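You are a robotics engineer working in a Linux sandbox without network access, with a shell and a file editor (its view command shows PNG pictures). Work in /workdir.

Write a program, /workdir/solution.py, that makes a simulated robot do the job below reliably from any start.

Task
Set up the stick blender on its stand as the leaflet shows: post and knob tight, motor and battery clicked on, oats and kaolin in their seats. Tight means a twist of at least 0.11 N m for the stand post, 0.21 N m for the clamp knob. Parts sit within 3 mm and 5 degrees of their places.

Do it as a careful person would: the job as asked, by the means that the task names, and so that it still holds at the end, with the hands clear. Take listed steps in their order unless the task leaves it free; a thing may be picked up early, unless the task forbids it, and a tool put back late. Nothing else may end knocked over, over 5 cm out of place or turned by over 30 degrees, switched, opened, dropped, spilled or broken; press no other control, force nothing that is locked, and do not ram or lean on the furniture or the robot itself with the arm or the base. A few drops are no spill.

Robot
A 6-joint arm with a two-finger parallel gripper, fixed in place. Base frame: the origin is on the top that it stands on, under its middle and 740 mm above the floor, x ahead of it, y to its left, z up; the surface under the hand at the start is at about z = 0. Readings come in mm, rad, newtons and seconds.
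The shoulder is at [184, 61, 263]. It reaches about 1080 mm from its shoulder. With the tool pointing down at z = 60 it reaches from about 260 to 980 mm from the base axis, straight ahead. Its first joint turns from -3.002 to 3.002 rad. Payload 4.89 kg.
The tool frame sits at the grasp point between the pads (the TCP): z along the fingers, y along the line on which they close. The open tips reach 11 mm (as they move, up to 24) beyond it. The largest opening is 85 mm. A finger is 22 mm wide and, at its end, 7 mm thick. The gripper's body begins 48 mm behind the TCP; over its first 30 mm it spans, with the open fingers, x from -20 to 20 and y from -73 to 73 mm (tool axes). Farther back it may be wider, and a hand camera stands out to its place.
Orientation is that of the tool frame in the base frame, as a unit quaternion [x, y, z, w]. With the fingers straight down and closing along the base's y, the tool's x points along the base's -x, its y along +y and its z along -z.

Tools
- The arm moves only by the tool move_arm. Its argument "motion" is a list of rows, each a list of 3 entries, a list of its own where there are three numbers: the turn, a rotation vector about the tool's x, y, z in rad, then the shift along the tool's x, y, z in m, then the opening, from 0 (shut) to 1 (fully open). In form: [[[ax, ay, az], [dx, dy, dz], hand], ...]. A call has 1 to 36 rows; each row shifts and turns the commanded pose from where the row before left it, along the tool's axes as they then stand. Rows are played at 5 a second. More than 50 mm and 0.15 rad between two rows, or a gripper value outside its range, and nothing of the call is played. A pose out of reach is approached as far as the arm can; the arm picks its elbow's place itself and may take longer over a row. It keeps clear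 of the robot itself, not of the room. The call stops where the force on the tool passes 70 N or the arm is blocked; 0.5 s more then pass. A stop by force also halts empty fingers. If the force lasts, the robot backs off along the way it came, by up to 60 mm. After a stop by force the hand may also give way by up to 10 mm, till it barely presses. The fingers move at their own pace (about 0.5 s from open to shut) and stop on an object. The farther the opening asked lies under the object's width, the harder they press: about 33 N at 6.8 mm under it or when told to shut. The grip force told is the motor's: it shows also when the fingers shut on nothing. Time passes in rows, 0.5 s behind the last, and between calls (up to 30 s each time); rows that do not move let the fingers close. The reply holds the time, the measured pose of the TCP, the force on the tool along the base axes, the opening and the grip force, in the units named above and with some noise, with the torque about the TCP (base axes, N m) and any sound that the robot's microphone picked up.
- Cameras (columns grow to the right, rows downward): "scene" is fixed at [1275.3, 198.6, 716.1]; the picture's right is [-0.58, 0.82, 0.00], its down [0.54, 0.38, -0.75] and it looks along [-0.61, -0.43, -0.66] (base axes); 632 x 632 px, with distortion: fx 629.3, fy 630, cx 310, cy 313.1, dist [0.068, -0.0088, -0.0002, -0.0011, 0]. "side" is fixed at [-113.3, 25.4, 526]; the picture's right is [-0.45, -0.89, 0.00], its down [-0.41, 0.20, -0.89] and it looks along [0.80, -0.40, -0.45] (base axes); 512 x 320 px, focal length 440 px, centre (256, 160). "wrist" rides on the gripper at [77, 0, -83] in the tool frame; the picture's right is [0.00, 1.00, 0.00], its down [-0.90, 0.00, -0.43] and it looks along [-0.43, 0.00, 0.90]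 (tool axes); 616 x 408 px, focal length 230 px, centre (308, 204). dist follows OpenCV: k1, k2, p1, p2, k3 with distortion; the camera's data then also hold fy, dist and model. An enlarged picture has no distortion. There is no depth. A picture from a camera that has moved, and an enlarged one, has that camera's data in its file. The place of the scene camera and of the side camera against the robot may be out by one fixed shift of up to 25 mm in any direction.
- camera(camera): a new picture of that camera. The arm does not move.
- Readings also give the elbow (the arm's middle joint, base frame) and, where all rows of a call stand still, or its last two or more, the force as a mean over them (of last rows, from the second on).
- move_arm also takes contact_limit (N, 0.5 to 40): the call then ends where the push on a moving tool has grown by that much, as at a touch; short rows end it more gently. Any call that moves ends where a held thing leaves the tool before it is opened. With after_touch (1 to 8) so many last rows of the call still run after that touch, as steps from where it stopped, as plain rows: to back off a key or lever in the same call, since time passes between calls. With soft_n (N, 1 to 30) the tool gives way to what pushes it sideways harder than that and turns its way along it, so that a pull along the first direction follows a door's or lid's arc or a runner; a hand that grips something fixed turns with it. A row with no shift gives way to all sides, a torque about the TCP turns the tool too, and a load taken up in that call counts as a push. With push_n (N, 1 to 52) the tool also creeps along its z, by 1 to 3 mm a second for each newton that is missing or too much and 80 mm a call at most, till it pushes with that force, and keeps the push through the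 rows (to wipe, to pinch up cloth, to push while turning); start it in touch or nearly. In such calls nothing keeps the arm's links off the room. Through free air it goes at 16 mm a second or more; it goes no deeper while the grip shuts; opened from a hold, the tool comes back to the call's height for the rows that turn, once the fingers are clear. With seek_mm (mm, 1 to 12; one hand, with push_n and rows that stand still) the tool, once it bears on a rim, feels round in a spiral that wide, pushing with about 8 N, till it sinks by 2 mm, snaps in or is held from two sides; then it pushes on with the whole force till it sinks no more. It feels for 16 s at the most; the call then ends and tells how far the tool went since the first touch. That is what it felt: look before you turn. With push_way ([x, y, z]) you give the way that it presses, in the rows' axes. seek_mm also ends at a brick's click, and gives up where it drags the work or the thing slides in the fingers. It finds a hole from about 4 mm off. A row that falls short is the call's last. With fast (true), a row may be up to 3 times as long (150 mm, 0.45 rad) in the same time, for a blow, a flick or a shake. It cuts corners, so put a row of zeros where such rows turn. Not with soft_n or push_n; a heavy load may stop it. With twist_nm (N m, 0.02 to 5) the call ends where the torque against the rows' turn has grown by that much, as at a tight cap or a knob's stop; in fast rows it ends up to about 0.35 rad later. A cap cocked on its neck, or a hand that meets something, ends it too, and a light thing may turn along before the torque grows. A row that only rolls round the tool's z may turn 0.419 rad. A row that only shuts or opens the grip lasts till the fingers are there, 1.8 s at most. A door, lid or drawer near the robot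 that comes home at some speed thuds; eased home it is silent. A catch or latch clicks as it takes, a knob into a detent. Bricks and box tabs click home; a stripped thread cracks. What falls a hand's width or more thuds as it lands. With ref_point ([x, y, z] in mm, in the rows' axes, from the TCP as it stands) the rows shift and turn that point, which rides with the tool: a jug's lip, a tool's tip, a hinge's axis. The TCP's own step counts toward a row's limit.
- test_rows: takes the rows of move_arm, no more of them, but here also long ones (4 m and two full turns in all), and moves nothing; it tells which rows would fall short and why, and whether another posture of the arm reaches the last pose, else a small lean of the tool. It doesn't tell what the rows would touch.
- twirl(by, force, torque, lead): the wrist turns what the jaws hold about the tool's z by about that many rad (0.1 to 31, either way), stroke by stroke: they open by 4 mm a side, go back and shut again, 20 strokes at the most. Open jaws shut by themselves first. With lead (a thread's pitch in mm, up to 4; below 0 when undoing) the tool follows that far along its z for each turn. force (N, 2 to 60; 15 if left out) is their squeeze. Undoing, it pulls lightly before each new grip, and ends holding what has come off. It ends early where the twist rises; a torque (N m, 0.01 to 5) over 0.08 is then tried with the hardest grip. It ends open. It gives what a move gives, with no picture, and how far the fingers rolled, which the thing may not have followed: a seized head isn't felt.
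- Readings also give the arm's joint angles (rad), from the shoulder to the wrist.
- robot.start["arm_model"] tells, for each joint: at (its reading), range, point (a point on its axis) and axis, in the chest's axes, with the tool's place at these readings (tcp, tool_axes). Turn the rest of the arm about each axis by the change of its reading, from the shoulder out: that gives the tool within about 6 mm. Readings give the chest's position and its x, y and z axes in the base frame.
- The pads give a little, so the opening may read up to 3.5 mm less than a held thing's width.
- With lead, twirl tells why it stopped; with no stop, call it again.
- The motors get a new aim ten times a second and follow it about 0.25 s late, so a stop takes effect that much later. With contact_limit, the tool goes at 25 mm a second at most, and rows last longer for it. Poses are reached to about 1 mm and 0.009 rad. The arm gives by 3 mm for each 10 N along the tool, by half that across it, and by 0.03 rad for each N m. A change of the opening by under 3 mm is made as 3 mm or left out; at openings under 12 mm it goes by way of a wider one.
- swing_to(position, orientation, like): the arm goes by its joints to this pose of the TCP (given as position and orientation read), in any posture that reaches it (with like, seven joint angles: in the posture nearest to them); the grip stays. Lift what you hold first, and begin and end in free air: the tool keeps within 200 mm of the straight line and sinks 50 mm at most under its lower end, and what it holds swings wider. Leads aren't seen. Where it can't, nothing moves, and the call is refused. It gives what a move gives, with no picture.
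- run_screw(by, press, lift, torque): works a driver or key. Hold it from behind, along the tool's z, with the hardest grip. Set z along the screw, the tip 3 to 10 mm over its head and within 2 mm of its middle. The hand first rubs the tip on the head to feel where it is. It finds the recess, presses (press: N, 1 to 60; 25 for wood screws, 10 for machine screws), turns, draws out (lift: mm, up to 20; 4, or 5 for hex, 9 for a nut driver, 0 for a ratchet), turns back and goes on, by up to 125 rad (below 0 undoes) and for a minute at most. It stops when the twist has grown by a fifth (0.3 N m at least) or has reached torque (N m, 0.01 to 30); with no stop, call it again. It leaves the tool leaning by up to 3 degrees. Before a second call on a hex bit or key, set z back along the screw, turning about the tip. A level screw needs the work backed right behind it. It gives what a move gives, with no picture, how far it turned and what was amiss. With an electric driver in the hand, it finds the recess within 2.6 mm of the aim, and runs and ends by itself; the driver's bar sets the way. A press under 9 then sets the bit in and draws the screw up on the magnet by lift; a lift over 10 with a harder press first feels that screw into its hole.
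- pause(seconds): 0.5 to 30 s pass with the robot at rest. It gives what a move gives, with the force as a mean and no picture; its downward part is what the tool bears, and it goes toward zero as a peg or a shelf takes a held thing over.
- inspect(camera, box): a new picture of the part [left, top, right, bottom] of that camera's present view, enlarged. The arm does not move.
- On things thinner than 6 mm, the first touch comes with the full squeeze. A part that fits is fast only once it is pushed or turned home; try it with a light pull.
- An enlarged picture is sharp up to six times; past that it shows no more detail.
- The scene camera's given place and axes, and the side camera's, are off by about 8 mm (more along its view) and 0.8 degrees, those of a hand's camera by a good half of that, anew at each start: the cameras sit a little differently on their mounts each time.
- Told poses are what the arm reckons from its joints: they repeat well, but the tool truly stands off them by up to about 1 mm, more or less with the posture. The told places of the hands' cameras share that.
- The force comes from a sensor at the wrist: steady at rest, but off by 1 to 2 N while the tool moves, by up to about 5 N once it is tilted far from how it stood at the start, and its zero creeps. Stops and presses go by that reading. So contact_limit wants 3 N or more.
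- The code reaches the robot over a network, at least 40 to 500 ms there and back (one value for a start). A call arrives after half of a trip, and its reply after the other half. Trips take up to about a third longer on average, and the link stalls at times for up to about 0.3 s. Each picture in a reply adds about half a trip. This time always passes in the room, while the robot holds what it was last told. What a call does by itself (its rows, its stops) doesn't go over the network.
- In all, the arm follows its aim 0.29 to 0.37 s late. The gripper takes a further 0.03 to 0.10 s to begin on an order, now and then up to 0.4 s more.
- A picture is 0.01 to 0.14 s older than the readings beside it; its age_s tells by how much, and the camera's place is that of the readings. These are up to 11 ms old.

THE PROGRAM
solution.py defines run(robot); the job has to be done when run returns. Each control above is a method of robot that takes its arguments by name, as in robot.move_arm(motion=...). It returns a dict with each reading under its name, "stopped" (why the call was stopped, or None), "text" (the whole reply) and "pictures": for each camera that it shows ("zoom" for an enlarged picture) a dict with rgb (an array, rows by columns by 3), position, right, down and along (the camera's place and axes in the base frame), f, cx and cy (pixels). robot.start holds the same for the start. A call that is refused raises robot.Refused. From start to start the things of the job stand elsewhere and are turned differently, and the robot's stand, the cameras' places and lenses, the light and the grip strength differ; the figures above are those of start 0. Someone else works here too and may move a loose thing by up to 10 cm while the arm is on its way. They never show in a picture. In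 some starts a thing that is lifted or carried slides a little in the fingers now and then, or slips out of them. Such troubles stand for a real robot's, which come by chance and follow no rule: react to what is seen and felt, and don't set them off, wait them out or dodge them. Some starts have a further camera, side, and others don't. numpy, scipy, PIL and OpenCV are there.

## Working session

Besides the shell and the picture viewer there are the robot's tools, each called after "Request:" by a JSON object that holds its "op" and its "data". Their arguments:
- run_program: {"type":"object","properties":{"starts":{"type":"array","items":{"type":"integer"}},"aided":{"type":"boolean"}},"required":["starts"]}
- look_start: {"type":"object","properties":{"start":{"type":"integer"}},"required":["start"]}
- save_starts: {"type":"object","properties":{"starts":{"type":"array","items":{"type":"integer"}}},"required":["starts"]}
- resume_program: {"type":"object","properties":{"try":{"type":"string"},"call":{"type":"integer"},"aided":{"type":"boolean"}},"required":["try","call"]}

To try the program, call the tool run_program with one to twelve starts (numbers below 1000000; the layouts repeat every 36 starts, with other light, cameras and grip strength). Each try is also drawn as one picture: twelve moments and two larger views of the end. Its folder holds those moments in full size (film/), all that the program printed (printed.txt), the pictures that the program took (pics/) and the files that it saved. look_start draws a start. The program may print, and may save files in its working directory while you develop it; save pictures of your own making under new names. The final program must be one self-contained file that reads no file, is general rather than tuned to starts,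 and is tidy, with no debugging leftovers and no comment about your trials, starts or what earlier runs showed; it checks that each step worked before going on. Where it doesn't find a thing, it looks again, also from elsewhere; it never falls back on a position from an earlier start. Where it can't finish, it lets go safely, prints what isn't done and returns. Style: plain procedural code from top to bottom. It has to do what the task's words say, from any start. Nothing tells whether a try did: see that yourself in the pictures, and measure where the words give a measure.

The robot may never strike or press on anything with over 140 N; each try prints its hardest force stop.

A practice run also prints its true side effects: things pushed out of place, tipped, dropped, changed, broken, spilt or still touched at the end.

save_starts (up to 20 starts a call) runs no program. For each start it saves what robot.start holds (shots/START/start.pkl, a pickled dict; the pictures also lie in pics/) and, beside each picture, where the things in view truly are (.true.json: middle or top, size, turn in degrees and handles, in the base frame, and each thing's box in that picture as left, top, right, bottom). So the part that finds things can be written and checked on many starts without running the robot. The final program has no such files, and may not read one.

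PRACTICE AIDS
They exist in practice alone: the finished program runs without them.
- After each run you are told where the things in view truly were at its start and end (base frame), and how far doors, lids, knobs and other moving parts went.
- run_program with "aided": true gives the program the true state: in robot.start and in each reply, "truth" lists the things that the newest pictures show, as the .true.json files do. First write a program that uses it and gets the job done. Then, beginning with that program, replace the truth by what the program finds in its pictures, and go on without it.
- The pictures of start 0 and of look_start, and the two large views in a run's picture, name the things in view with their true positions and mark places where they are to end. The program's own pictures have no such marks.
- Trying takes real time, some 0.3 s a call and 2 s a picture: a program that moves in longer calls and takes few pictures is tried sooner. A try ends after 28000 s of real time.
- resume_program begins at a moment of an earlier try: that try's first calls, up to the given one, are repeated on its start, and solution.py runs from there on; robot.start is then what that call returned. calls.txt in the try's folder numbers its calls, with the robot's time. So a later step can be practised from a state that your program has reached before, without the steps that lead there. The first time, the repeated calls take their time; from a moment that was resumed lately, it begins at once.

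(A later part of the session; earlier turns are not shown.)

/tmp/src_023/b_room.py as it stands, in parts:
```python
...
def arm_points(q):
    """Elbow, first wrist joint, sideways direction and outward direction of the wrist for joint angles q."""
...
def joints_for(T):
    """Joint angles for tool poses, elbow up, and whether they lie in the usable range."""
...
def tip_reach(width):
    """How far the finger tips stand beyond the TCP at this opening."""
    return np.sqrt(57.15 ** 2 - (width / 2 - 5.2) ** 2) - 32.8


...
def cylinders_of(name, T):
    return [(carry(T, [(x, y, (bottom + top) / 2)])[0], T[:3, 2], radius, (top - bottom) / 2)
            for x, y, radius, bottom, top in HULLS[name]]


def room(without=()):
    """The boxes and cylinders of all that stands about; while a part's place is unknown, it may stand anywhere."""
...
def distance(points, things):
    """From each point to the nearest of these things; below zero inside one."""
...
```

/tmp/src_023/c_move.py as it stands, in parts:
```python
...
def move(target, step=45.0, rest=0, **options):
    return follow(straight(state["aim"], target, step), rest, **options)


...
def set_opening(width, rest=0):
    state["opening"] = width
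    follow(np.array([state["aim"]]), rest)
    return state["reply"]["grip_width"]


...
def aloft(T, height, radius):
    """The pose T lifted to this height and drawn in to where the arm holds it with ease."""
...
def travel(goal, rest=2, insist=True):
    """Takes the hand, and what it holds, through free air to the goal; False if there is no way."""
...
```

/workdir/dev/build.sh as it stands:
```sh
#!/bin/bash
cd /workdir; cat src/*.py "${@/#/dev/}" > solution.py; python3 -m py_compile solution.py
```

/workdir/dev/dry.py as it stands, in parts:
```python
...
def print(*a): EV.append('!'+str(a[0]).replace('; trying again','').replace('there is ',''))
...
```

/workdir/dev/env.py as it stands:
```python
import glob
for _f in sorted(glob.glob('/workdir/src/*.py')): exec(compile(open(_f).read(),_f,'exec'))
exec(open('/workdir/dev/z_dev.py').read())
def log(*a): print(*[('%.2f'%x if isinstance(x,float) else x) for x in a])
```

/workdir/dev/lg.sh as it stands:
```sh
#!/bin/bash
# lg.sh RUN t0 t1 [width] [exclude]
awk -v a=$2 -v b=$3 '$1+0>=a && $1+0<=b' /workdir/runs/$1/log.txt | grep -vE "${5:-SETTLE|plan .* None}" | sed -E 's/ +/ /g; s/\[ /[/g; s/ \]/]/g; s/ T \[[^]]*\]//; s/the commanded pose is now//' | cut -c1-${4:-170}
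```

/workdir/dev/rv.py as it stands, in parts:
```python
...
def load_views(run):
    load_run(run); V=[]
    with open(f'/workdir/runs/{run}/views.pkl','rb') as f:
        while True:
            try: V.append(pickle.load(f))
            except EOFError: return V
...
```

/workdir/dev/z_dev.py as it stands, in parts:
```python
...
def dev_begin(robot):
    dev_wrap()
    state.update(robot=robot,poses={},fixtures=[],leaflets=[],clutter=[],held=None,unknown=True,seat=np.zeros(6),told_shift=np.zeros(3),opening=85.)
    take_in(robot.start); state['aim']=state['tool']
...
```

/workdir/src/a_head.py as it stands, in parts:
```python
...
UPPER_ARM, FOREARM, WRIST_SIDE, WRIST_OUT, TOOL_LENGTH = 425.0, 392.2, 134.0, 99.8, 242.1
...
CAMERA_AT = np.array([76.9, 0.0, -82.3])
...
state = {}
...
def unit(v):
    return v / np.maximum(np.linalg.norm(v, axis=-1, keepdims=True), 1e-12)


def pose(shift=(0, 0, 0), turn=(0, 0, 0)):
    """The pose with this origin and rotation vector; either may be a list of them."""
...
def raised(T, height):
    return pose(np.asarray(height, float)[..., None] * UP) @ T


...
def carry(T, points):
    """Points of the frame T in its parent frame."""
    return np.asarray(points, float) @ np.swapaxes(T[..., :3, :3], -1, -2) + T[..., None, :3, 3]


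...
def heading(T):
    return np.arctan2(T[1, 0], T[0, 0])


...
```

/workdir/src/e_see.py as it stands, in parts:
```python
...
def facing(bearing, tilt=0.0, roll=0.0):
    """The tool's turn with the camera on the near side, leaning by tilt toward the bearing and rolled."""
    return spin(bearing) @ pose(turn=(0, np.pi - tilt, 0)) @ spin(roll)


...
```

```bash
cd /workdir; for r in 79 50 18 87; do t=$(grep -m1 "PRINT" runs/023_start$r/log.txt | awk '{print $1}'); echo "== $r $t"; [ $r = 18 ] && d=42 || d=14; dev/lg.sh 023_start$r $(python3 -c "print($t-$d)") $t 190 "plan .* None" | tail -14; done
```

```text
== 79 752.7
 739.8 set_opening<approach [753. -372.8 331.2] F [-1.94, 0.68, 0.02] w 48.50 
 745.6 travel<approach [638.7 -628.5 100.3] F [-0.07, 0.5, 0.72] w 48.50 
 745.6 fit on_table knob share 0.61 at [648.95 -638.3 0.] moved [-0.25 0.14 0.] turn [0. 0. 0.]
 747.4 move<approach [638.7 -628.5 100.4] F [-0.6, 0.6, 0.6] w 48.50 
 750.5 move<approach [646.4 -634.5 63.8] F [-0.74, 0.58, 1.28] w 48.50 the forearm leant on something, up to 30 N
 750.5 fit on_table knob share 0.66 at [649.06 -638.3 0.] moved [0.11 -0. 0.] turn [0. 0. 0.]
 752.7 move<settle [646.2 -634.6 63.9] F [-0.65, 0.64, 1.25] w 48.50 the forearm leant on something, up to 29 N
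 752.7 PRINT the arm does not get to its aim; trying again
 752.7 ## recover knob
== 50 1021.7
1008.5 move<let_go [1031.5 -72.8 109.8] F [1.81, 0.05, 0.98] w 61.20 hardest press of base, trunk or arm so far: 54 N
1010.0 set_opening<open_wide [1031.5 -72.7 109.7] F [2.14, 0.07, 1.12] w 85.20 hardest press of base, trunk or arm so far: 54 N
1010.0 ## search_for motor
1013.2 travel<go_to_see [962.9 -30.7 379.4] F [1.43, 0.19, 0.6] w 85.20 hardest press of base, trunk or arm so far: 54 N
1016.8 travel<go_to_see [923.2 140.6 314.5] F [0.57, -0.56, -0.52] w 85.20 hardest press of base, trunk or arm so far: 54 N
1021.7 travel<go_to_see [936.4 -192.3 314.7] F [2.49, 1.58, 1.42] w 85.20 hardest press of base, trunk or arm so far: 54 N
1021.7 confirm motor lying sure 1.81 at [1075.81 -63.82 23.] yaw 57 from [1080.4 -61.25 23.] share/col 0.76 0.61
1021.7 PRINT the fingers missed the motor; trying again
1021.7 ## recover motor
== 18 1038.1
1009.5 travel<go_to_see [731.3 -202.7 193.5] F [1.18, -0.46, -1.53] w 85.20 
1009.5 fit on_table motor share 0.78 at [679.24 -98.87 0.] moved [-0.28 0.17 0.] turn [0. 0. 0.]
1014.5 travel<go_to_see [642. -208.6 193.8] F [0.0, -1.05, -0.01] w 85.20 
1014.5 fit on_table motor share 0.77 at [679.04 -99.67 0.] moved [-0.2 -0.8 0.] turn [0. 0. 0.]
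1020.8 travel<go_to_see [678.3 16. 193.] F [-1.28, 0.02, -0.32] w 85.20 
1020.8 fit on_table motor share 0.74 at [678.73 -98.67 0.] moved [-0.31 1.01 0.] turn [0. 0. 0.]
1025.7 travel<go_to_see [600.2 -86.6 217.7] F [-1.12, -1.18, 0.48] w 85.20 
1025.7 fit on_table motor share 0.74 at [678.58 -99.34 0.] moved [-0.15 -0.68 0.] turn [0. 0. 0.]
1032.4 travel<go_to_see [762.3 -179.6 193.1] F [0.68, 0.08, -0.05] w 85.20 
1032.4 fit on_table motor share 0.78 at [678.96 -99.12 0.] moved [0.38 0.22 0.] turn [0. 0. 0.]
1038.1 travel<go_to_see [714. 21.8 184.3] F [-1.62, -0.44, -0.7] w 85.20 
1038.1 fit on_table motor share 0.74 at [679.06 -98.85 0.] moved [0.1 0.27 0.] turn [0. 0. 0.]
1038.1 PRINT the motor's buttons are not to be seen; trying again
1038.1 ## recover motor
== 87 215.3
 202.4 move<settle [320.6 -401. 168.2] F [-0.5, -0.47, 0.6] w 36.80 
 203.7 move<settle [319.7 -400.7 168.3] F [-0.7, -0.99, 0.89] w 36.80 
 205.1 move<settle [319.7 -400.4 166.9] F [-0.87, -0.56, 1.1] w 36.80 
 206.4 move<settle [319.7 -400.6 169.] F [-1.11, -0.38, 0.47] w 36.80 
 206.4 SETTLE left [-0. -0.21 -1.] [0.48 7.2 0.81] aim [0.53 -0.15 -0.6] [0. 0. -0.]
 209.2 move<grasp [319.9 -400.1 136.3] F [-0.8, 0.27, 0.78] w 36.80 
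 210.3 set_opening<grasp [319.9 -400.1 136.3] F [-0.82, 0.39, 1.01] w 30.00 
 211.9 set_opening<grasp [319.9 -400.1 136.3] F [-0.61, 0.38, 1.6] w 22.00 
 215.3 move<grasp [319.8 -400.7 177.2] F [-0.12, 0.18, 1.67] w 14.00 
 215.3 PRINT the post has left the fingers; trying again
 215.3 ## recover post
```

```bash
cd /workdir; for r in runs/0[12]*; do [ -f $r/log.txt ] && grep -H -E "leant|hardest press" $r/log.txt | awk '/leant/ || !s++' | head -5 | sed -E 's/ +/ /g; s/\[ /[/g; s/ \]/]/g; s/ T \[[^]]*\]//; s/runs.//; s/.log.txt//' | cut -c1-230; done; dev/lg.sh 023_start50 985 1008 200
```

```text
023_start50: 999.8 move<grasp [1061.4 -65.8 54.8] F [2.09, 0.55, 0.67] w 61.20 the forearm leant on something, up to 54 N | hardest press of base, trunk or arm so far: 54 N
023_start50:1001.1 set_opening<grasp [1061.4 -65.5 54.5] F [1.76, 0.65, 0.74] w 54.50 the forearm leant on something, up to 54 N | hardest press of base, trunk or arm so far: 54 N
023_start50:1003.4 set_opening<grasp [1061.6 -65.8 55.3] F [2.84, 2.26, 11.21] w 40.10 the forearm leant on something, up to 54 N | hardest press of base, trunk or arm so far: 54 N
023_start50:1006.2 set_opening<let_go [1061.3 -65.7 55.7] F [1.85, 0.26, 1.87] w 61.20 the forearm leant on something, up to 13 N | hardest press of base, trunk or arm so far: 54 N
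023_start50:1008.5 move<let_go [1031.5 -72.8 109.8] F [1.81, 0.05, 0.98] w 61.20 hardest press of base, trunk or arm so far: 54 N
023_start79: 750.5 move<approach [646.4 -634.5 63.8] F [-0.74, 0.58, 1.28] w 48.50 the forearm leant on something, up to 30 N
023_start79: 752.7 move<settle [646.2 -634.6 63.9] F [-0.65, 0.64, 1.25] w 48.50 the forearm leant on something, up to 29 N
023_start79: 754.5 recover<h [646.1 -634.7 63.8] F [-0.66, 0.61, 1.26] w 48.50 the forearm leant on something, up to 27 N
023_start79: 756.3 set_opening<approach [646. -634.8 63.8] F [-0.71, 0.63, 1.29] w 48.50 the forearm leant on something, up to 27 N
023_start79: 758.3 travel<approach [635.8 -626.2 96.7] F [-0.32, 1.32, 0.53] w 48.50 the forearm leant on something, up to 26 N
023_start87:1404.9 move<put_down_anyhow [477.9 -539.8 58.] F [-1.7, 1.5, -2.9] w 47.20 stopped in row 23: the arm was blocked (forearm on something outside); the the forearm leant on something, up to 71 N | hardest press of base, 
023_start87:1406.5 set_opening<let_go [477.5 -541. 58.2] F [-2.27, 1.75, -1.65] w 63.60 hardest press of base, trunk or arm so far: 65 N | stops so far: 1
 987.4 travel<approach [1031.8 -71.7 109.9] F [2.13, 0.53, 0.65] w 61.20 
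 987.4 fit on_table motor share 0.75 at [1095.29 -19.09 23.] moved [-0.27 -0.7 0.] turn [-0. 0. 0.07]
 989.6 move<approach [1032.3 -72.8 110.] F [1.6, 0.4, 1.0] w 61.20 
 992.8 move<approach [1046.7 -69.2 69.4] F [1.8, 0.06, 1.65] w 61.20 
 992.8 fit on_table motor share 0.73 at [1095.4 -19.25 23.] moved [0.11 -0.16 0.] turn [-0. 0. 0.07]
 995.4 move<settle [1047.2 -70. 69.2] F [1.84, 0.04, 1.34] w 61.20 
 996.9 move<settle [1046.9 -69.6 69.9] F [1.97, 0.36, 0.79] w 61.20 
 999.8 move<grasp [1061.4 -65.8 54.8] F [2.09, 0.55, 0.67] w 61.20 the forearm leant on something, up to 54 N | hardest press of base, trunk or arm so far: 54 N
1001.1 set_opening<grasp [1061.4 -65.5 54.5] F [1.76, 0.65, 0.74] w 54.50 the forearm leant on something, up to 54 N | hardest press of base, trunk or arm so far: 54 N
1001.1 TRUTH motor [1063. -67. 23. -124. 90.] -> [1069. -71. 23. -33. 90.]
1003.4 set_opening<grasp [1061.6 -65.8 55.3] F [2.84, 2.26, 11.21] w 40.10 the forearm leant on something, up to 54 N | hardest press of base, trunk or arm so far: 54 N
1006.2 set_opening<let_go [1061.3 -65.7 55.7] F [1.85, 0.26, 1.87] w 61.20 the forearm leant on something, up to 13 N | hardest press of base, trunk or arm so far: 54 N
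```

```bash
cd /workdir; cat > dev/t_arm.py <<'E'
exec(open('/workdir/dev/rv.py').read())
for run,t,p in(('023_start50',992.8,(1061.4,-65.8,54.8)),('023_start79',750.5,(646.4,-634.5,63.8)),('023_start79',750.5,(635.8,-626.2,96.7)),('023_start87',1388.1,(477.9,-539.8,58.))):
    V=load_views(run); v=min(V,key=lambda v:abs(v['t']-t)); state['poses']=v['poses']; T=v['tool'].copy(); T[:3,3]=p
    q=joints_for(T)[0]; e,w,s,o=arm_points(q); c=w+WRIST_SIDE*s+WRIST_OUT*o; print(run,'q',q,'z',T[:3,2],'\n elbow',e,'wrist',w,'side',s,'out',o,'centre',c)
    th=room()
    for nm,P in dict(fore=w+7*s+np.linspace(0,1,41)[:,None]*(e-w),w1=w+np.arange(-15,76,10.)[:,None]*s,w2=c-np.arange(0,130,10.)[:,None]*o).items():
        ds=[distance(P,([b],[])) for b in th[0]]+[distance(P,([],cylinders_of(n,U))) for n,U in state['poses'].items() if n!='base']+[P[:,2]]
        names=['box%d'%k for k in range(len(th[0]))]+[n for n in state['poses'] if n!='base']+['table']; k=np.argmin([d.min() for d in ds]); print('  ',nm,names[k],'%.1f'%ds[k].min(),'at',ds[k].argmin(),P[ds[k].argmin()])
    print('  leaf',[(l[:2,3],round(np.degrees(heading(l)),1)) for l in state['leaflets']])
E
python3 dev/t_arm.py; dev/lg.sh 023_start87 1388 1405 330 | tail -3
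```

```text
023_start50 q [-0.24  1.55  0.08  1.96  1.41 -1.23] z [ 0.35  0.08 -0.93] 
 elbow [ 472.97 -100.11  270.74] wrist [ 853.51 -192.35  248.37] side [ 0.24  0.97 -0.  ] out [ 0.92 -0.22  0.33] centre [976.78 -84.35 280.87]
   fore shaft 61.1 at 7 [ 788.56 -169.41  252.29]
   w1 shaft 80.0 at 0 [ 849.98 -206.93  248.37]
   w2 jug 145.4 at 12 [866.52 -57.62 241.79]
  leaf [(array([ 762.13, -447.49]), np.float64(-179.6)), (array([ 132.53, -372.67]), np.float64(-179.9))]
023_start79 q [-0.99  1.05  1.03  2.26  1.54 -0.2 ] z [ 0.13 -0.13 -0.98] 
 elbow [ 261.85 -307.98  475.19] wrist [ 449.57 -594.4   284.02] side [ 0.84  0.55 -0.  ] out [ 0.54 -0.82  0.18] centre [ 615.47 -603.07  301.85]
   fore box5 49.3 at 4 [ 436.65 -561.92  303.13]
   w1 box5 45.7 at 0 [ 437.03 -602.62  284.02]
   w2 box2 77.5 at 0 [ 615.47 -603.07  301.85]
  leaf [(array([ 905.39, -475.92]), np.float64(178.4)), (array([ 183.72, -421.95]), np.float64(179.9)), (array([-185.37, -496.15]), np.float64(179.7))]
023_start79 q [-1.    0.97  1.09  2.24  1.53 -0.21] z [ 0.13 -0.13 -0.98] 
 elbow [ 251.04 -294.97  502.  ] wrist [ 439.02 -585.2   316.93] side [ 0.84  0.54 -0.  ] out [ 0.53 -0.83  0.18] centre [ 604.87 -594.77  334.75]
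   fore box5 64.2 at 1 [ 440.19 -574.14  321.56]
   w1 box5 56.9 at 0 [ 426.43 -593.35  316.93]
   w2 box11 98.2 at 0 [ 604.87 -594.77  334.75]
  leaf [(array([ 905.39, -475.92]), np.float64(178.4)), (array([ 183.72, -421.95]), np.float64(179.9)), (array([-185.37, -496.15]), np.float64(179.7))]
023_start87 q [-1.25  0.98  2.03  3.94  1.18 -0.28] z [ 0.59 -0.58 -0.55] 
 elbow [ 171.52 -334.12  500.81] wrist [ 188.24 -384.2   112.18] side [ 0.95  0.32 -0.  ] out [ 0.19 -0.57  0.8 ] centre [ 334.25 -398.43  192.14]
   fore kaolin 66.6 at 0 [ 194.88 -381.99  112.18]
   w1 kaolin 62.2 at 5 [ 221.44 -373.12  112.18]
   w2 kaolin 87.5 at 12 [ 311.52 -330.31   96.  ]
  leaf [(array([ 149.34, -787.84]), np.float64(135.3)), (array([-259.05, -293.9 ]), np.float64(141.0))]
1399.9 travel<put_down_anyhow [476.5 -536.4 112.3] F [-1.75, 1.43, -2.22] w 47.20 
1404.9 move<put_down_anyhow [477.9 -539.8 58.] F [-1.7, 1.5, -2.9] w 47.20 stopped in row 23: the arm was blocked (forearm on something outside); the the forearm leant on something, up to 71 N | hardest press of base, trunk or arm so far: 65 N | stops so far: 1
1404.9 TRUTH oats [484. -546. 33. 145. 1.] -> [484. -547. 28. 145. 0.]
```

```bash
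cd /workdir; cat > dev/e21.py <<'E'
def run(robot):
    dev_begin(robot); state['done']=[]; state['fixtures']=[]; state['unknown']=True
    move(aloft(state["tool"], 430, 560)); set_opening(0)
    def creep(tag,way,n):
        for k in range(n):
            ok=move(pose(4*np.array(way,float))@state['aim'],2.0,rest=2); r=state['reply']; f=np.linalg.norm(np.array(r['force'])-(f0 if k else r['force']))
            if k==0: f0=np.array(r['force'])
            if 'leant' in r['text'] or f>3 or not ok:
                q=np.array(r['joint_angles'] if 'joint_angles' in r else [v for kk,v in r.items() if 'joint' in kk][0])[[0,1,3,4,5,6]]
                qq=joints_for(state['tool'])[0]; e,w,s,o=arm_points(qq); c=w+WRIST_SIDE*s+WRIST_OUT*o; z=state['tool'][:3,2]; d=np.array(way,float)
                print(tag,k,'f %.0f'%f,[l[:60] for l in r['text'].split('\n') if 'leant' in l],'wrist %.1f w2 %.1f centre %.1f tip %.1f'%(w@d,(w+WRIST_SIDE*s)@d,c@d,(state['tool'][:3,3]+tip_reach(0)*z)@d),'s %.2f o %.2f z %.2f f %.2f'%(s@d,o@d,z@d,unit(w-e)@d)); break
        else: print(tag,'nothing')
        move(pose(-60*np.array(way,float))@state['aim'],10.)
    def at_wall(T,gap):
        qq=joints_for(T)[0]
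        for _ in range(4):
            e,w,s,o=arm_points(joints_for(T)[0]); c=w+WRIST_SIDE*s+WRIST_OUT*o; y=min(w[1],c[1],T[1,3]+40); T=pose((0,-700+gap-y,0))@T
        return T
    for tag,T in (('tip',pose((200,-600,480))@facing(-np.pi/2,1.3,0)),('down',pose((194,-600,420))@facing(-np.pi/2,0,0)),('in',pose((194,-500,420))@facing(-np.pi/2,-0.7,0)),
                  ('cap',pose((620,-420,400))@facing(-0.9,-0.9,0)),('cap2',pose((700,-420,380))@facing(0.2,0.9,0))):
        T=at_wall(T,95)
        if not travel(T,insist=False): print(tag,'no way',joints_for(T)); continue
        creep(tag,(0,-1,0),18)
    T=pose((760,100,260))@facing(0,1.57,np.pi)
    if travel(T,insist=False): move(raised(T,-70),10.); creep('table',(0,0,-1),16)
    else: print('no way',joints_for(T))
E
dev/build.sh z_dev.py e21.py; cat > /tmp/t.py <<'E'
exec(open('/workdir/dev/rv.py').read())
for tag,T in (('tip',pose((200,-600,480))@facing(-np.pi/2,1.3,0)),('down',pose((194,-600,420))@facing(-np.pi/2,0,0)),('in',pose((194,-500,420))@facing(-np.pi/2,-0.7,0)),
                  ('cap',pose((620,-420,400))@facing(-0.9,-0.9,0)),('cap2',pose((700,-420,380))@facing(0.2,0.9,0)),('t',pose((760,100,190))@facing(0,1.57,np.pi)),('t0',pose((760,100,190))@facing(0,1.57,0))):
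    for _ in range(4*(tag[:2] not in('t','t0'))):
        e,w,s,o=arm_points(joints_for(T)[0]); c=w+WRIST_SIDE*s+WRIST_OUT*o; y=min(w[1],c[1],T[1,3]+40); T=pose((0,-700+60-y,0))@T
    e,w,s,o=arm_points(joints_for(T)[0]); print(tag,joints_for(T),T[:3,3],w,w+WRIST_SIDE*s+WRIST_OUT*o,carry(T,[CAMERA_AT])[0])
E
python3 /tmp/t.py
```

```text
tip (array([-1.56,  0.24,  1.95,  3.49,  1.58,  0.  ]), np.True_) [ 200. -680.  480.] [  65.65 -421.82  448.6 ] [ 200.   -446.72  544.76] [ 200.   -580.13  427.92]
down (array([-1.57,  0.36,  1.21,  1.57,  1.57, -0.  ]), np.True_) [ 194. -640.  420.] [  60.  -540.2  662.1] [ 194.  -640.   662.1] [ 194.  -563.1  502.3]
in (array([-1.57,  0.42,  1.11,  0.83,  1.57, -0.  ]), np.True_) [ 194.   -484.03  420.  ] [  60.   -563.67  669.46] [ 194.   -640.    605.17] [ 194.   -478.24  532.49]
cap (array([-0.97,  1.2 ,  0.  ,  0.3 ,  1.62, -0.04]), np.False_) [ 620.   -597.21  400.  ] [ 492.61 -626.41  560.12] [ 638.17 -601.38  482.01] [ 630.36 -610.26  511.4 ]
cap2 (array([-1.13,  0.76,  0.99,  2.05,  0.71, -1.19]), np.True_) [ 700.   -602.32  380.  ] [ 352.1  -611.64  501.26] [ 514.14 -640.    530.49] [ 589.97 -624.63  370.92]
t (array([-0.07,  1.05,  1.88,  4.51,  1.5 ,  3.14]), np.False_) [760. 100. 190.] [507.79 -33.62  90.39] [517.9  100.   190.19] [677.76 100.   266.97]
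t0 (array([-0.07,  1.05,  1.88,  4.51,  1.5 , -0.  ]), np.False_) [760. 100. 190.] [507.79 -33.62  90.39] [517.9  100.   190.19] [677.64 100.   113.17]
```

```bash
cd /workdir; wc -l src/*.py; ls dev
```

```text
  212 src/a_head.py
  166 src/b_room.py
  190 src/c_move.py
  253 src/d_edges.py
  139 src/e_see.py
  396 src/f_find.py
  158 src/g_plan.py
  193 src/h_hand.py
  304 src/i_steps.py
 2011 total
build.sh
dry.py
dry2.sh
e1.py
e10.py
e2.py
e20.py
e21.py
e3.py
e4.py
e5.py
e6.py
e7.py
e8.py
e9.py
ed.py
env.py
ev.sh
fin.py
kk.py
lg.sh
meas.py
mont.py
refine.py
rv.py
sv.py
t_a.py
t_arm.py
t_b.py
t_c.py
t_cal.py
t_d.py
t_e.py
t_f.py
t_g.py
t_ih.py
t_ih.sh
t_ih0.py
t_ih2.py
t_inh.py
t_inh2.py
t_jar.py
t_jug.py
t_jug2.py
t_jug3.py
t_jug4.py
t_jug5.py
t_jug6.py
t_jug7.py
t_lay.py
t_leaf.py
t_leaf2.py
t_leaf3.py
t_plan.py
tools.py
x_core.py
x_kin.py
z_dev.py
```

```bash
cd /workdir; cat src/a_head.py src/b_room.py
```

```text
"""Sets up the stick blender on its stand, in the order of the leaflet.

Lengths are in mm, angles in rad, poses are 4 x 4 matrices in the base frame.
A part's own frame has its origin in the middle of its foot and z along its axis.
"""
import itertools

import cv2
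import numpy as np
from scipy.optimize import least_squares
from scipy.spatial import KDTree
from scipy.spatial.transform import Rotation

# ---------------------------------------------------------------- the robot

SHOULDER = np.array([60.0, 0.0, 263.0])
UPPER_ARM, FOREARM, WRIST_SIDE, WRIST_OUT, TOOL_LENGTH = 425.0, 392.2, 134.0, 99.8, 242.1
ARM_RADIUS = 46.0
JOINT_LOW = np.array([-2.06, -1.2, 0.07, -0.6, 0.4, -2.95])
JOINT_HIGH = np.array([1.9, 1.9, 2.74, 4.4, 2.74, 2.95])
CAMERA_AT = np.array([76.9, 0.0, -82.3])
CAMERA_AXES = np.array([[0.0, -0.90259, -0.43051], [1.0, 0.0, 0.0], [0.0, -0.43051, 0.90259]])
FULL_OPENING = 85.0

# ---------------------------------------------------------------- the parts

# Outlines of the turned parts from foot to top: radius, height, whether a line shows there.
# Through a jar's glass its filling shows.
JAR = [(23.9, 0.5, 1), (22.3, 1.2, 0), (22.3, 4.1, 1), (22.3, 31.5, 1), (22.3, 43, 0), (24.1, 43, 1), (24, 54.7, 1)]
OUTLINES = {
    "post": [(16, 0, 1), (16, 6, 1), (11, 6, 1), (11, 148.7, 1), (7, 148.7, 1), (7, 160.5, 1),
             (5.5, 162.5, 0), (3.9, 162.5, 0), (3.9, 172, 0), (2, 176, 0)],
    "shaft": [(28, 0.5, 1), (28, 10, 0), (26.3, 17, 0), (21.5, 28, 0), (11.3, 41, 0), (7, 50, 0), (7, 124, 0),
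              (17, 139.5, 0), (17, 164, 1), (15, 166, 1), (11, 166, 1), (11, 177, 1), (8, 180, 1)],
    "lid": [(49, 0, 0), (49, 6.5, 0), (58, 6.5, 0), (58, 9.5, 1), (24, 11.5, 1), (24, 34, 1), (18.4, 34, 1)],
    "knob": [(11, 0, 0), (11, 5.5, 0), (16.8, 5.5, 1), (16.6, 18.5, 1), (9, 20.5, 0), (2, 21, 0)],
    "motor": [(23, 0, 1), (23, 15.2, 1), (23, 70.2, 1), (22.8, 104.3, 1), (12, 104.3, 1), (12, 112.6, 1), (9.7, 116, 1)],
    "battery": [(23, 0, 1), (23, 11.7, 1), (23, 29.6, 1), (23, 33.7, 1), (23, 39.5, 1), (20, 44, 1)],
    "oats": JAR, "kaolin": JAR,
}
# Half of the jug's rim from the spout's tip to where it turns into a circle; the handle is at +x.
SPOUT = [(-100.8, 0), (-98.7, 3.7), (-94.1, 5.7), (-85, 7.7), (-75.1, 11.2), (-65.3, 17.3), (-54.9, 25.9), (-44.8, 34.8),
         (-34.8, 42.2), (-25, 47.8), (-13.8, 51.8)]
HANDLE = [(56, 0, 113.6), (75, 0, 113.6), (82.3, 0, 109), (84.3, 0, 100), (86.1, 0, 84), (80.7, 0, 43)]
JUG_RIM, JUG_WALL, JUG_FOOT, JUG_HEIGHT = 53.7, 51.0, 41.7, 120.4
HOLDER_SPAN, HOLDER_HEIGHT = 85.0, 14.0
PLATE_HALF, PLATE_TOP, RING_TOP = (117.5, 85.0), 16.0, 24.0
JUG_SEAT, STUD, OATS_SEAT, KAOLIN_SEAT = (-57.6, -25.0), (-57.6, 60.0), (80.6, -36.0), (80.6, 46.1)

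# Upright cylinders that enclose each part: x, y, radius, bottom, top.
HULLS = {
    "post": [(0, 0, 16, 0, 6), (0, 0, 11, 0, 149), (0, 0, 7, 149, 163), (0, 0, 4, 163, 176)],
    "jug": [(0, 0, 48, 0, 60), (0, 0, 54, 60, 120), (-52, 0, 22, 70, 120), (-84, 0, 17, 100, 120),
            (66, 0, 12, 98, 116), (85, 0, 8, 40, 112)],
    "shaft": [(0, 0, 28, 0, 28), (0, 0, 20, 28, 46), (0, 0, 7, 46, 125), (0, 0, 17, 125, 164), (0, 0, 11, 164, 180)],
    "lid": [(0, 0, 58, 0, 11), (0, 0, 24, 11, 34)],
    "holder": [(0, 0, 26, 0, 14), (0, 35, 9, 0, 14), (0, 48, 9, 0, 14), (0, 61, 9, 0, 14), (0, 85, 15.5, 0, 14)],
    "knob": [(0, 0, 17, 0, 21)],
    "motor": [(0, 0, 23, 0, 104), (0, 0, 11.5, 104, 116)],
    "battery": [(0, 0, 23, 0, 44)],
    "oats": [(0, 0, 24, 0, 55)],
    "kaolin": [(0, 0, 24, 0, 55)],
}
HEIGHTS = {"base": 200.0, "leaflet": 400.0, **{name: max(piece[4] for piece in hull) for name, hull in HULLS.items()}, "holder": 120.0}

# Where the parts are held: width, the height of the pads' aim with how far the TCP stays behind it, height of the middle.
WIDTHS = {"post": 22, "jug": 4, "shaft": 34, "lid": 48, "holder": 18, "knob": 33.5, "motor": 46, "battery": 46,
          "oats": 48, "kaolin": 48}
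GRIP_HEIGHTS = {"post": (136, 0), "shaft": (153, 3), "lid": (24, 12), "knob": (12, 14), "motor": (82, 0), "battery": (28, 3),
                "oats": (36, 3), "kaolin": (36, 3)}
MIDDLES = {"post": 84, "shaft": 150, "lid": 24, "knob": 12, "motor": 48, "battery": 24, "oats": 30, "kaolin": 30}
TILTS = (-40, -30, -20, -15, -10, -5, 0, 5, 10, 15, 20, 30, 40)
# How far from its middle a long part may be held to be set down elsewhere.
ASIDE = {"post": (-40, 0, 40), "motor": (-18, 0, 8)}

# The leaflet's steps: where on the base each part ends and how high, from how far above it is brought in,
# and how far above its seat it is still free.
STEPS = {
    "post": (STUD, 16.0, 35, 18), "jug": (JUG_SEAT, 16.0, 25, 12), "shaft": (JUG_SEAT, 20.0, 135, 6),
    "lid": (JUG_SEAT, 130.0, 85, 74), "holder": (JUG_SEAT, 164.2, 48, 40), "knob": (STUD, 178.5, 28, 16),
    "motor": (JUG_SEAT, 186.0, 30, 16), "battery": (JUG_SEAT, 290.5, 27, 15),
    "oats": (OATS_SEAT, 16.0, 22, 10), "kaolin": (KAOLIN_SEAT, 16.0, 22, 10),
}
# Screwed parts: the twist aimed at and the least that will do (N m), how it grows for each rad, the thread's length.
# The post gets more than the knob, which would else turn it on and take the holder along.
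THREADS = {"post": (0.33, 0.17, 0.2, 3.5), "knob": (0.265, 0.245, 0.6, 7.0)}
PITCH = 1.25
# Parts that click on, and how high over their seats they rest before that.
CLICKED = {"motor": 9.0, "battery": 6.0}
UNDER = {"lid": "shaft", "holder": "shaft", "motor": "shaft", "battery": "motor"}
# The motor's buttons lie along its x, at these heights.
BUTTON_RADIUS, BUTTON_HEIGHTS = 24.0, (78.0, 93.0)
BACK_OFF, NEAR, LIFT, TALLEST = 75.0, 32.0, 40.0, 182.0
UP = np.array([0.0, 0.0, 1.0])

# Colours as brightness, redness and yellowness against the table's wood: their middles and spreads.
COLOURS = {
    "wood": ((-0.1, 0, 0), (0.7, 0.055, 0.085)), "blue": ((-0.15, -0.58, -0.48), (0.6, 0.2, 0.1)),
    "teal": ((-0.3, -0.35, -0.3), (0.6, 0.12, 0.07)), "green": ((-0.9, -0.62, -0.27), (1.2, 0.35, 0.11)),
    "red": ((-0.6, 0.75, -0.18), (0.9, 0.4, 0.2)), "gold": ((-0.45, 0.08, 0.5), (0.6, 0.12, 0.28)),
    "white": ((0.3, -0.12, -0.23), (0.36, 0.06, 0.07)), "black": ((-1.4, -0.12, -0.24), (0.9, 0.12, 0.17)),
    "grey": ((0, -0.1, -0.2), (0.6, 0.08, 0.1)), "misty": ((-0.05, -0.06, -0.19), (0.3, 0.045, 0.065)),
}
# The colours of a standing part, in rings: middle, radius, height, colour and weight (below 0 where it must not show).
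TOP_COLOURS = {
    "base": [((10, 0), 0, 16, "teal", 0.05), ((10, 60), 12, 16, "teal", 0.1), ((20, -65), 12, 16, "teal", 0.1),
             ((-100, 60), 12, 16, "teal", 0.1), (JUG_SEAT, 28, 16, "teal", 0.2), (JUG_SEAT, 47, 24, "black", 0.25),
             (OATS_SEAT, 27, 24, "gold", 0.1), (OATS_SEAT, 27, 24, "teal", -0.1), (KAOLIN_SEAT, 27, 24, "white", 0.2),
             ((0, 100), 8, 16, "teal", -0.1), ((0, -100), 8, 16, "teal", -0.1)],
    "lid": [((0, 0), 48, 8, "blue", 1), ((0, 0), 68, 8, "blue", -1)],
    "knob": [((0, 0), 11, 16, "red", 1), ((0, 0), 26, 16, "red", -1)],
    "oats": [((0, 0), 17, 56, "gold", 1), ((0, 0), 34, 56, "gold", -1)],
    "kaolin": [((0, 0), 17, 56, "white", 1), ((0, 0), 34, 56, "white", -1)],
    "battery": [((0, 0), 0, 44, "black", 0.3), ((0, 0), 16, 44, "black", 0.7), ((0, 0), 34, 44, "black", -1)],
    "motor": [((0, 0), 18, 104, "black", 0.6), ((0, 0), 0, 112, "gold", 0.2), ((0, 0), 0, 40, "odd", 0.2),
              ((0, 0), 34, 104, "black", -0.6)],
    "holder": [((0, 0), 22, 8, "black", 0.5), ((0, 46), 3, 8, "black", 0.25), ((0, HOLDER_SPAN), 11, 8, "black", 0.25),
               ((0, 0), 0, 8, "black", -0.3), ((22, 50), 3, 8, "black", -0.25), ((-22, 50), 3, 8, "black", -0.25)],
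    "shaft": [((0, 0), 4, 176, "black", 0.6), ((0, 0), 22, 176, "black", -0.6), ((0, 0), 14, 8, "odd", 0.3),
              ((0, 0), 0, 144, "odd", 0.1), ((0, 0), 0, 80, "odd", 0.1), ((0, 0), 45, 0, "odd", -0.2)],
    "post": [((0, 0), 12, 8, "odd", 0.4), ((0, 0), 4, 64, "odd", 0.15), ((0, 0), 4, 120, "odd", 0.15),
             ((0, 0), 4, 152, "odd", 0.3), ((0, 0), 28, 8, "odd", -0.55), ((0, 0), 24, 152, "odd", -0.4)],
    "jug": [((0, 0), 30, 0, "misty", 0.6), ((0, 0), 25, 48, "misty", 0.2), ((0, 0), 25, 96, "misty", 0.2),
            ((0, 0), 58, 0, "wood", 0.3), ((0, 0), 58, 0, "misty", -0.3)],
}
# The colours along a lying part: height and colour.
SIDE_COLOURS = {
    "post": [(height, "odd") for height in (4, 25, 50, 75, 100, 125, 145, 158)],
    "motor": [(7, "green"), (30, "odd"), (55, "odd"), (79, "black"), (96, "black")],
    "shaft": [(8, "odd"), (25, "odd"), (70, "odd"), (105, "odd"), (150, "odd"), (173, "black")],
    "battery": [(6, "green"), (20, "black"), (38, "black")],
    "knob": [(8, "red"), (16, "red")],
    "oats": [(10, "odd"), (30, "odd"), (49, "gold")],
    "kaolin": [(10, "odd"), (30, "odd"), (49, "white")],
}

# What the program knows while it runs.
state = {}


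# ---------------------------------------------------------------- poses

def unit(v):
    return v / np.maximum(np.linalg.norm(v, axis=-1, keepdims=True), 1e-12)


def pose(shift=(0, 0, 0), turn=(0, 0, 0)):
    """The pose with this origin and rotation vector; either may be a list of them."""
    shift, turn = np.broadcast_arrays(np.asarray(shift, float), np.asarray(turn, float))
    T = np.zeros(shift.shape[:-1] + (4, 4))
    T[..., :3, :3] = Rotation.from_rotvec(turn.reshape(-1, 3).copy()).as_matrix().reshape(shift.shape + (3,))
    T[..., :3, 3] = shift
    T[..., 3, 3] = 1
    return T


def spin(angle):
    return pose(turn=np.asarray(angle, float)[..., None] * UP)


def raised(T, height):
    return pose(np.asarray(height, float)[..., None] * UP) @ T


def inverse(T):
    return np.linalg.inv(T)


def carry(T, points):
    """Points of the frame T in its parent frame."""
    return np.asarray(points, float) @ np.swapaxes(T[..., :3, :3], -1, -2) + T[..., None, :3, 3]


def turn_of(T):
    return Rotation.from_matrix(T[..., :3, :3]).as_rotvec()


def heading(T):
    return np.arctan2(T[1, 0], T[0, 0])


def lean(T):
    return np.arccos(np.clip(T[2, 2], -1, 1))


def upright(T):
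    return lean(T) < 0.3


def lying(name):
    """The pose of a turned part that has rolled onto its side, with its middle over the origin."""
    outline = np.array(OUTLINES[name], float)
    tilts = np.radians(np.arange(50, 130, 0.1))
    depth = (outline[:, :1] * np.sin(tilts) - (outline[:, 1:2] - MIDDLES[name]) * np.cos(tilts)).max(0)
    dips = np.flatnonzero((depth[1:-1] <= depth[:-2]) & (depth[1:-1] <= depth[2:])) + 1
    best = dips[np.abs(tilts[dips] - np.pi / 2).argmin()]
    return pose((0, 0, depth[best]), (0, tilts[best], 0)) @ pose((0, 0, -MIDDLES[name]))


def wrap(angle):
    return (angle + np.pi) % (2 * np.pi) - np.pi


def grid(*axes):
    return np.array(list(itertools.product(*axes)), float)


# A leaflet's frame has its origin in the middle of its lower edge and y toward its back; the board leans back.
LEAFLET_HALF, LEAFLET_SLOPE = np.array([211.0, 152.5]), 1.058
LEAFLET_BOARD = pose(turn=(LEAFLET_SLOPE, 0, 0)) @ pose((0, LEAFLET_HALF[1], 0))


# ---------------------------------------------------------------- the arm's geometry

def arm_points(q):
    """Elbow, first wrist joint, sideways direction and outward direction of the wrist for joint angles q."""
    swing, shoulder, elbow, wrist = (q[..., k, None] for k in range(4))
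    ahead = np.cos(swing) * (1, 0, 0) + np.sin(swing) * (0, 1, 0)
    at_elbow = SHOULDER + UPPER_ARM * (ahead * np.sin(shoulder) + UP * np.cos(shoulder))
    at_wrist = at_elbow + FOREARM * (ahead * np.sin(shoulder + elbow) + UP * np.cos(shoulder + elbow))
    pitch = wrist - shoulder - elbow
    return at_elbow, at_wrist, np.cross(UP, ahead), ahead * np.cos(pitch) + UP * np.sin(pitch)


def tool_at(q):
    _, at_wrist, side, out = arm_points(q)
    z = np.cross(side, out) * np.sin(q[..., 4, None]) + side * np.cos(q[..., 4, None])
    x = np.cross(out, z) * np.sin(q[..., 5, None]) - out * np.cos(q[..., 5, None])
    T = pose(at_wrist + WRIST_SIDE * side + WRIST_OUT * out + TOOL_LENGTH * z)
    T[..., :3, :3] = np.stack([x, np.cross(z, x), z], -1)
    return T


def joints_for(T):
    """Joint angles for tool poses, elbow up, and whether they lie in the usable range."""
    x, z = T[..., :3, 0], T[..., :3, 2]
    centre = T[..., :3, 3] - TOOL_LENGTH * z - SHOULDER
    away = np.maximum(np.hypot(centre[..., 0], centre[..., 1]), WRIST_SIDE)
    swing = np.arctan2(centre[..., 1], centre[..., 0]) - np.arcsin(WRIST_SIDE / away)
    ahead = np.stack([np.cos(swing), np.sin(swing), 0 * swing], -1)
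    side = np.cross(UP, ahead)
    out = unit(np.cross(z, side))
    wrist = centre - WRIST_OUT * out
    far, high = (wrist * ahead).sum(-1), wrist[..., 2]
    bend = np.clip((far ** 2 + high ** 2 - UPPER_ARM ** 2 - FOREARM ** 2) / (2 * UPPER_ARM * FOREARM), -1, 1)
    elbow = np.arccos(bend)
    shoulder = np.arctan2(far, high) - np.arctan2(FOREARM * np.sin(elbow), UPPER_ARM + FOREARM * bend)
    q = np.stack([swing, shoulder, elbow, np.arctan2(out[..., 2], (out * ahead).sum(-1)) + shoulder + elbow,
                  np.arccos(np.clip((z * side).sum(-1), -1, 1)),
                  np.arctan2((x * np.cross(out, z)).sum(-1), -(x * out).sum(-1))], -1)
    return q, ((q > JOINT_LOW) & (q < JOINT_HIGH)).all(-1)


def tip_reach(width):
    """How far the finger tips stand beyond the TCP at this opening."""
    return np.sqrt(57.15 ** 2 - (width / 2 - 5.2) ** 2) - 32.8


def finger_balls(width, tip):
    """Balls (x, y, z, radius) that fill the two fingers in the tool frame."""
    half = width / 2
    rows = [(7.5, half + 3.5, tip - 3.5, 4), (0, half + 3.5, tip - 3.5, 4), (6.5, half + 4.5, tip - 12, 5.5),
            (5.5, half + 7, tip - 22, 7), (5, half + 9, tip - 34, 9.5), (4, half + 13, tip - 47, 13)]
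    return np.unique([(a * x, b * y, z, r) for x, y, z, r in rows for a in (-1, 1) for b in (-1, 1)], axis=0)


def hand_balls(width):
    """Balls that fill the gripper behind its fingers, with the camera."""
    half = width / 2
    rows = [(0, 0.7 * half + 24, -50, 20), (0, 0.25 * half + 42, -76, 22), (0, 16, -68, 20), (0, 0, -68, 20),
            (0, 0, -105, 42), (0, 0, -140, 44), (0, 0, -180, 45), (80, 0, -90, 25), (54, 0, -108, 14), (-43, 0, -108, 18)]
    return np.unique([(x, b * y, z, r) for x, y, z, r in rows for b in (-1, 1)], axis=0)


def tool_balls(width, shut_to=None):
    """The whole gripper at this opening; with shut_to, its tips as far out as they get while they close."""
    return np.vstack([finger_balls(width, tip_reach(width if shut_to is None else shut_to)), hand_balls(width)])


def part_balls(name, T):
    """Balls that fill a part at the pose T."""
    balls = []
    for x, y, radius, bottom, top in HULLS[name]:
        size = min(radius, (top - bottom) / 2, 18.0)
        count = 1 if radius - size < 3 else int(np.clip(4 * radius / size, 6, 14))
        ring = (radius - size if count > 1 else 0) * np.exp(2j * np.pi * np.arange(count) / count)
        for z in np.linspace(bottom + size, top - size, int(np.ceil((top - bottom - 2 * size) / (1.5 * size))) + 1):
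            balls += [(x + k.real, y + k.imag, z, size if count > 1 else min(radius, size + 2)) for k in ring]
    balls = np.array(balls)
    return np.c_[carry(T, balls[:, :3]), balls[:, 3]]


def loaded_balls(width):
    """The gripper with what it holds."""
    return np.vstack([tool_balls(width)] + [part_balls(*held) for held in [state["held"]] if held])


# ---------------------------------------------------------------- free room

def box(T, size):
    """A box of this size round the origin of T."""
    return inverse(T), np.asarray(size, float) / 2


def cylinders_of(name, T):
    return [(carry(T, [(x, y, (bottom + top) / 2)])[0], T[:3, 2], radius, (top - bottom) / 2)
            for x, y, radius, bottom, top in HULLS[name]]


def room(without=()):
    """The boxes and cylinders of all that stands about; while a part's place is unknown, it may stand anywhere."""
    boxes = [box(pose((30, -25, 60)), (300, 400, 90)), box(pose((-85, -160, 500)), (70, 70, 1000))] + state["fixtures"]
    if state["unknown"] and "unknown" not in without:
        boxes.append(box(pose(), (4000, 4000, 2 * TALLEST)))
    cylinders = list(state["clutter"])
    for name, T in state["poses"].items():
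        if name == "base" and name not in without:
            boxes.append(box(T @ pose((0, 0, RING_TOP / 2)), (2 * PLATE_HALF[0], 2 * PLATE_HALF[1], RING_TOP)))
        elif name not in without:
            cylinders += cylinders_of(name, T)
    return boxes, cylinders


def distance(points, things):
    """From each point to the nearest of these things; below zero inside one."""
    flat = points.reshape(-1, 3).astype(np.float32)
    nearest = np.full(len(flat), 1e4, np.float32)
    boxes, cylinders = things
    for T, half in boxes:
        out = np.abs(flat @ np.float32(T[:3, :3].T) + np.float32(T[:3, 3])) - np.float32(half)
        deepest = np.maximum(np.maximum(out[:, 0], out[:, 1]), out[:, 2])
        out = np.maximum(out, 0)
        nearest = np.minimum(nearest, np.sqrt(np.einsum("ij,ij->i", out, out)) + np.minimum(deepest, 0))
    for middle, axis, radius, half in cylinders:
        off = flat - np.float32(middle)
        along = off @ np.float32(axis)
        side = np.sqrt(np.maximum(np.einsum("ij,ij->i", off, off) - along ** 2, 0)) - np.float32(radius)
        end = np.abs(along) - np.float32(half)
        nearest = np.minimum(nearest, np.hypot(np.maximum(side, 0), np.maximum(end, 0)) + np.minimum(np.maximum(side, end), 0))
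    return nearest.reshape(points.shape[:-1])


def near(things, points, reach):
    """Those of the things that may come within reach of the points."""
    low, high = points.reshape(-1, 3).min(0) - reach, points.reshape(-1, 3).max(0) + reach
    return things[0], [piece for piece in things[1]
                       if np.linalg.norm(piece[0] - np.clip(piece[0], low, high)) < np.hypot(piece[2], piece[3])]


def clearance(tools, balls, things, wide_floor=False):
    """The least gap that hand, load and arm leave at each tool pose; -1000 where the arm can't take it.

    With wide_floor, the finger tips' gap to the table, whose height is well known, counts tenfold.
    """
    q, usable = joints_for(tools)
    gaps = np.full(usable.shape, -1000.0)
    if not usable.any():
        return gaps
    tools, (elbow, wrist, side, out) = tools[usable], arm_points(q[usable])
    hand = carry(tools, balls[:, :3])
    centre = wrist + WRIST_SIDE * side + WRIST_OUT * out
    arm = np.stack([centre + far * tools[:, :3, 2] for far in (-20, 20)] + [centre - far * out for far in (40, 80, 120)]
                   + [wrist + far * side for far in (-15, 30, 75)]
                   + [wrist + 7 * side + share * (elbow - wrist) for share in np.linspace(0.1, 1, 10)], 1)
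    floor = hand[..., 2] - balls[:, 3]
    if wide_floor:
        floor = np.where(balls[:, 3] < 8, 10 * (floor - 1), floor - 3)
    least = np.minimum(distance(hand, near(things, hand, 90)) - balls[:, 3], floor)
    least = np.minimum(least.min(1), np.minimum(distance(arm, near(things, arm, 110)), arm[..., 2] - 15).min(1) - ARM_RADIUS)
    for start, end, radius in ((wrist, elbow, 52), (SHOULDER + 138 * side, elbow + 138 * side, 72),
                               (0 * side + SHOULDER, 0 * side + SHOULDER - 160 * UP, 80)):
        off, link = hand - start[:, None], (end - start)[:, None]
        share = np.clip((off * link).sum(-1, keepdims=True) / (link * link).sum(-1, keepdims=True), 0, 1)
        least = np.minimum(least, (np.linalg.norm(off - share * link, axis=-1) - balls[:, 3]).min(1) - radius + 10)
    gaps[usable] = least
    return gaps
```

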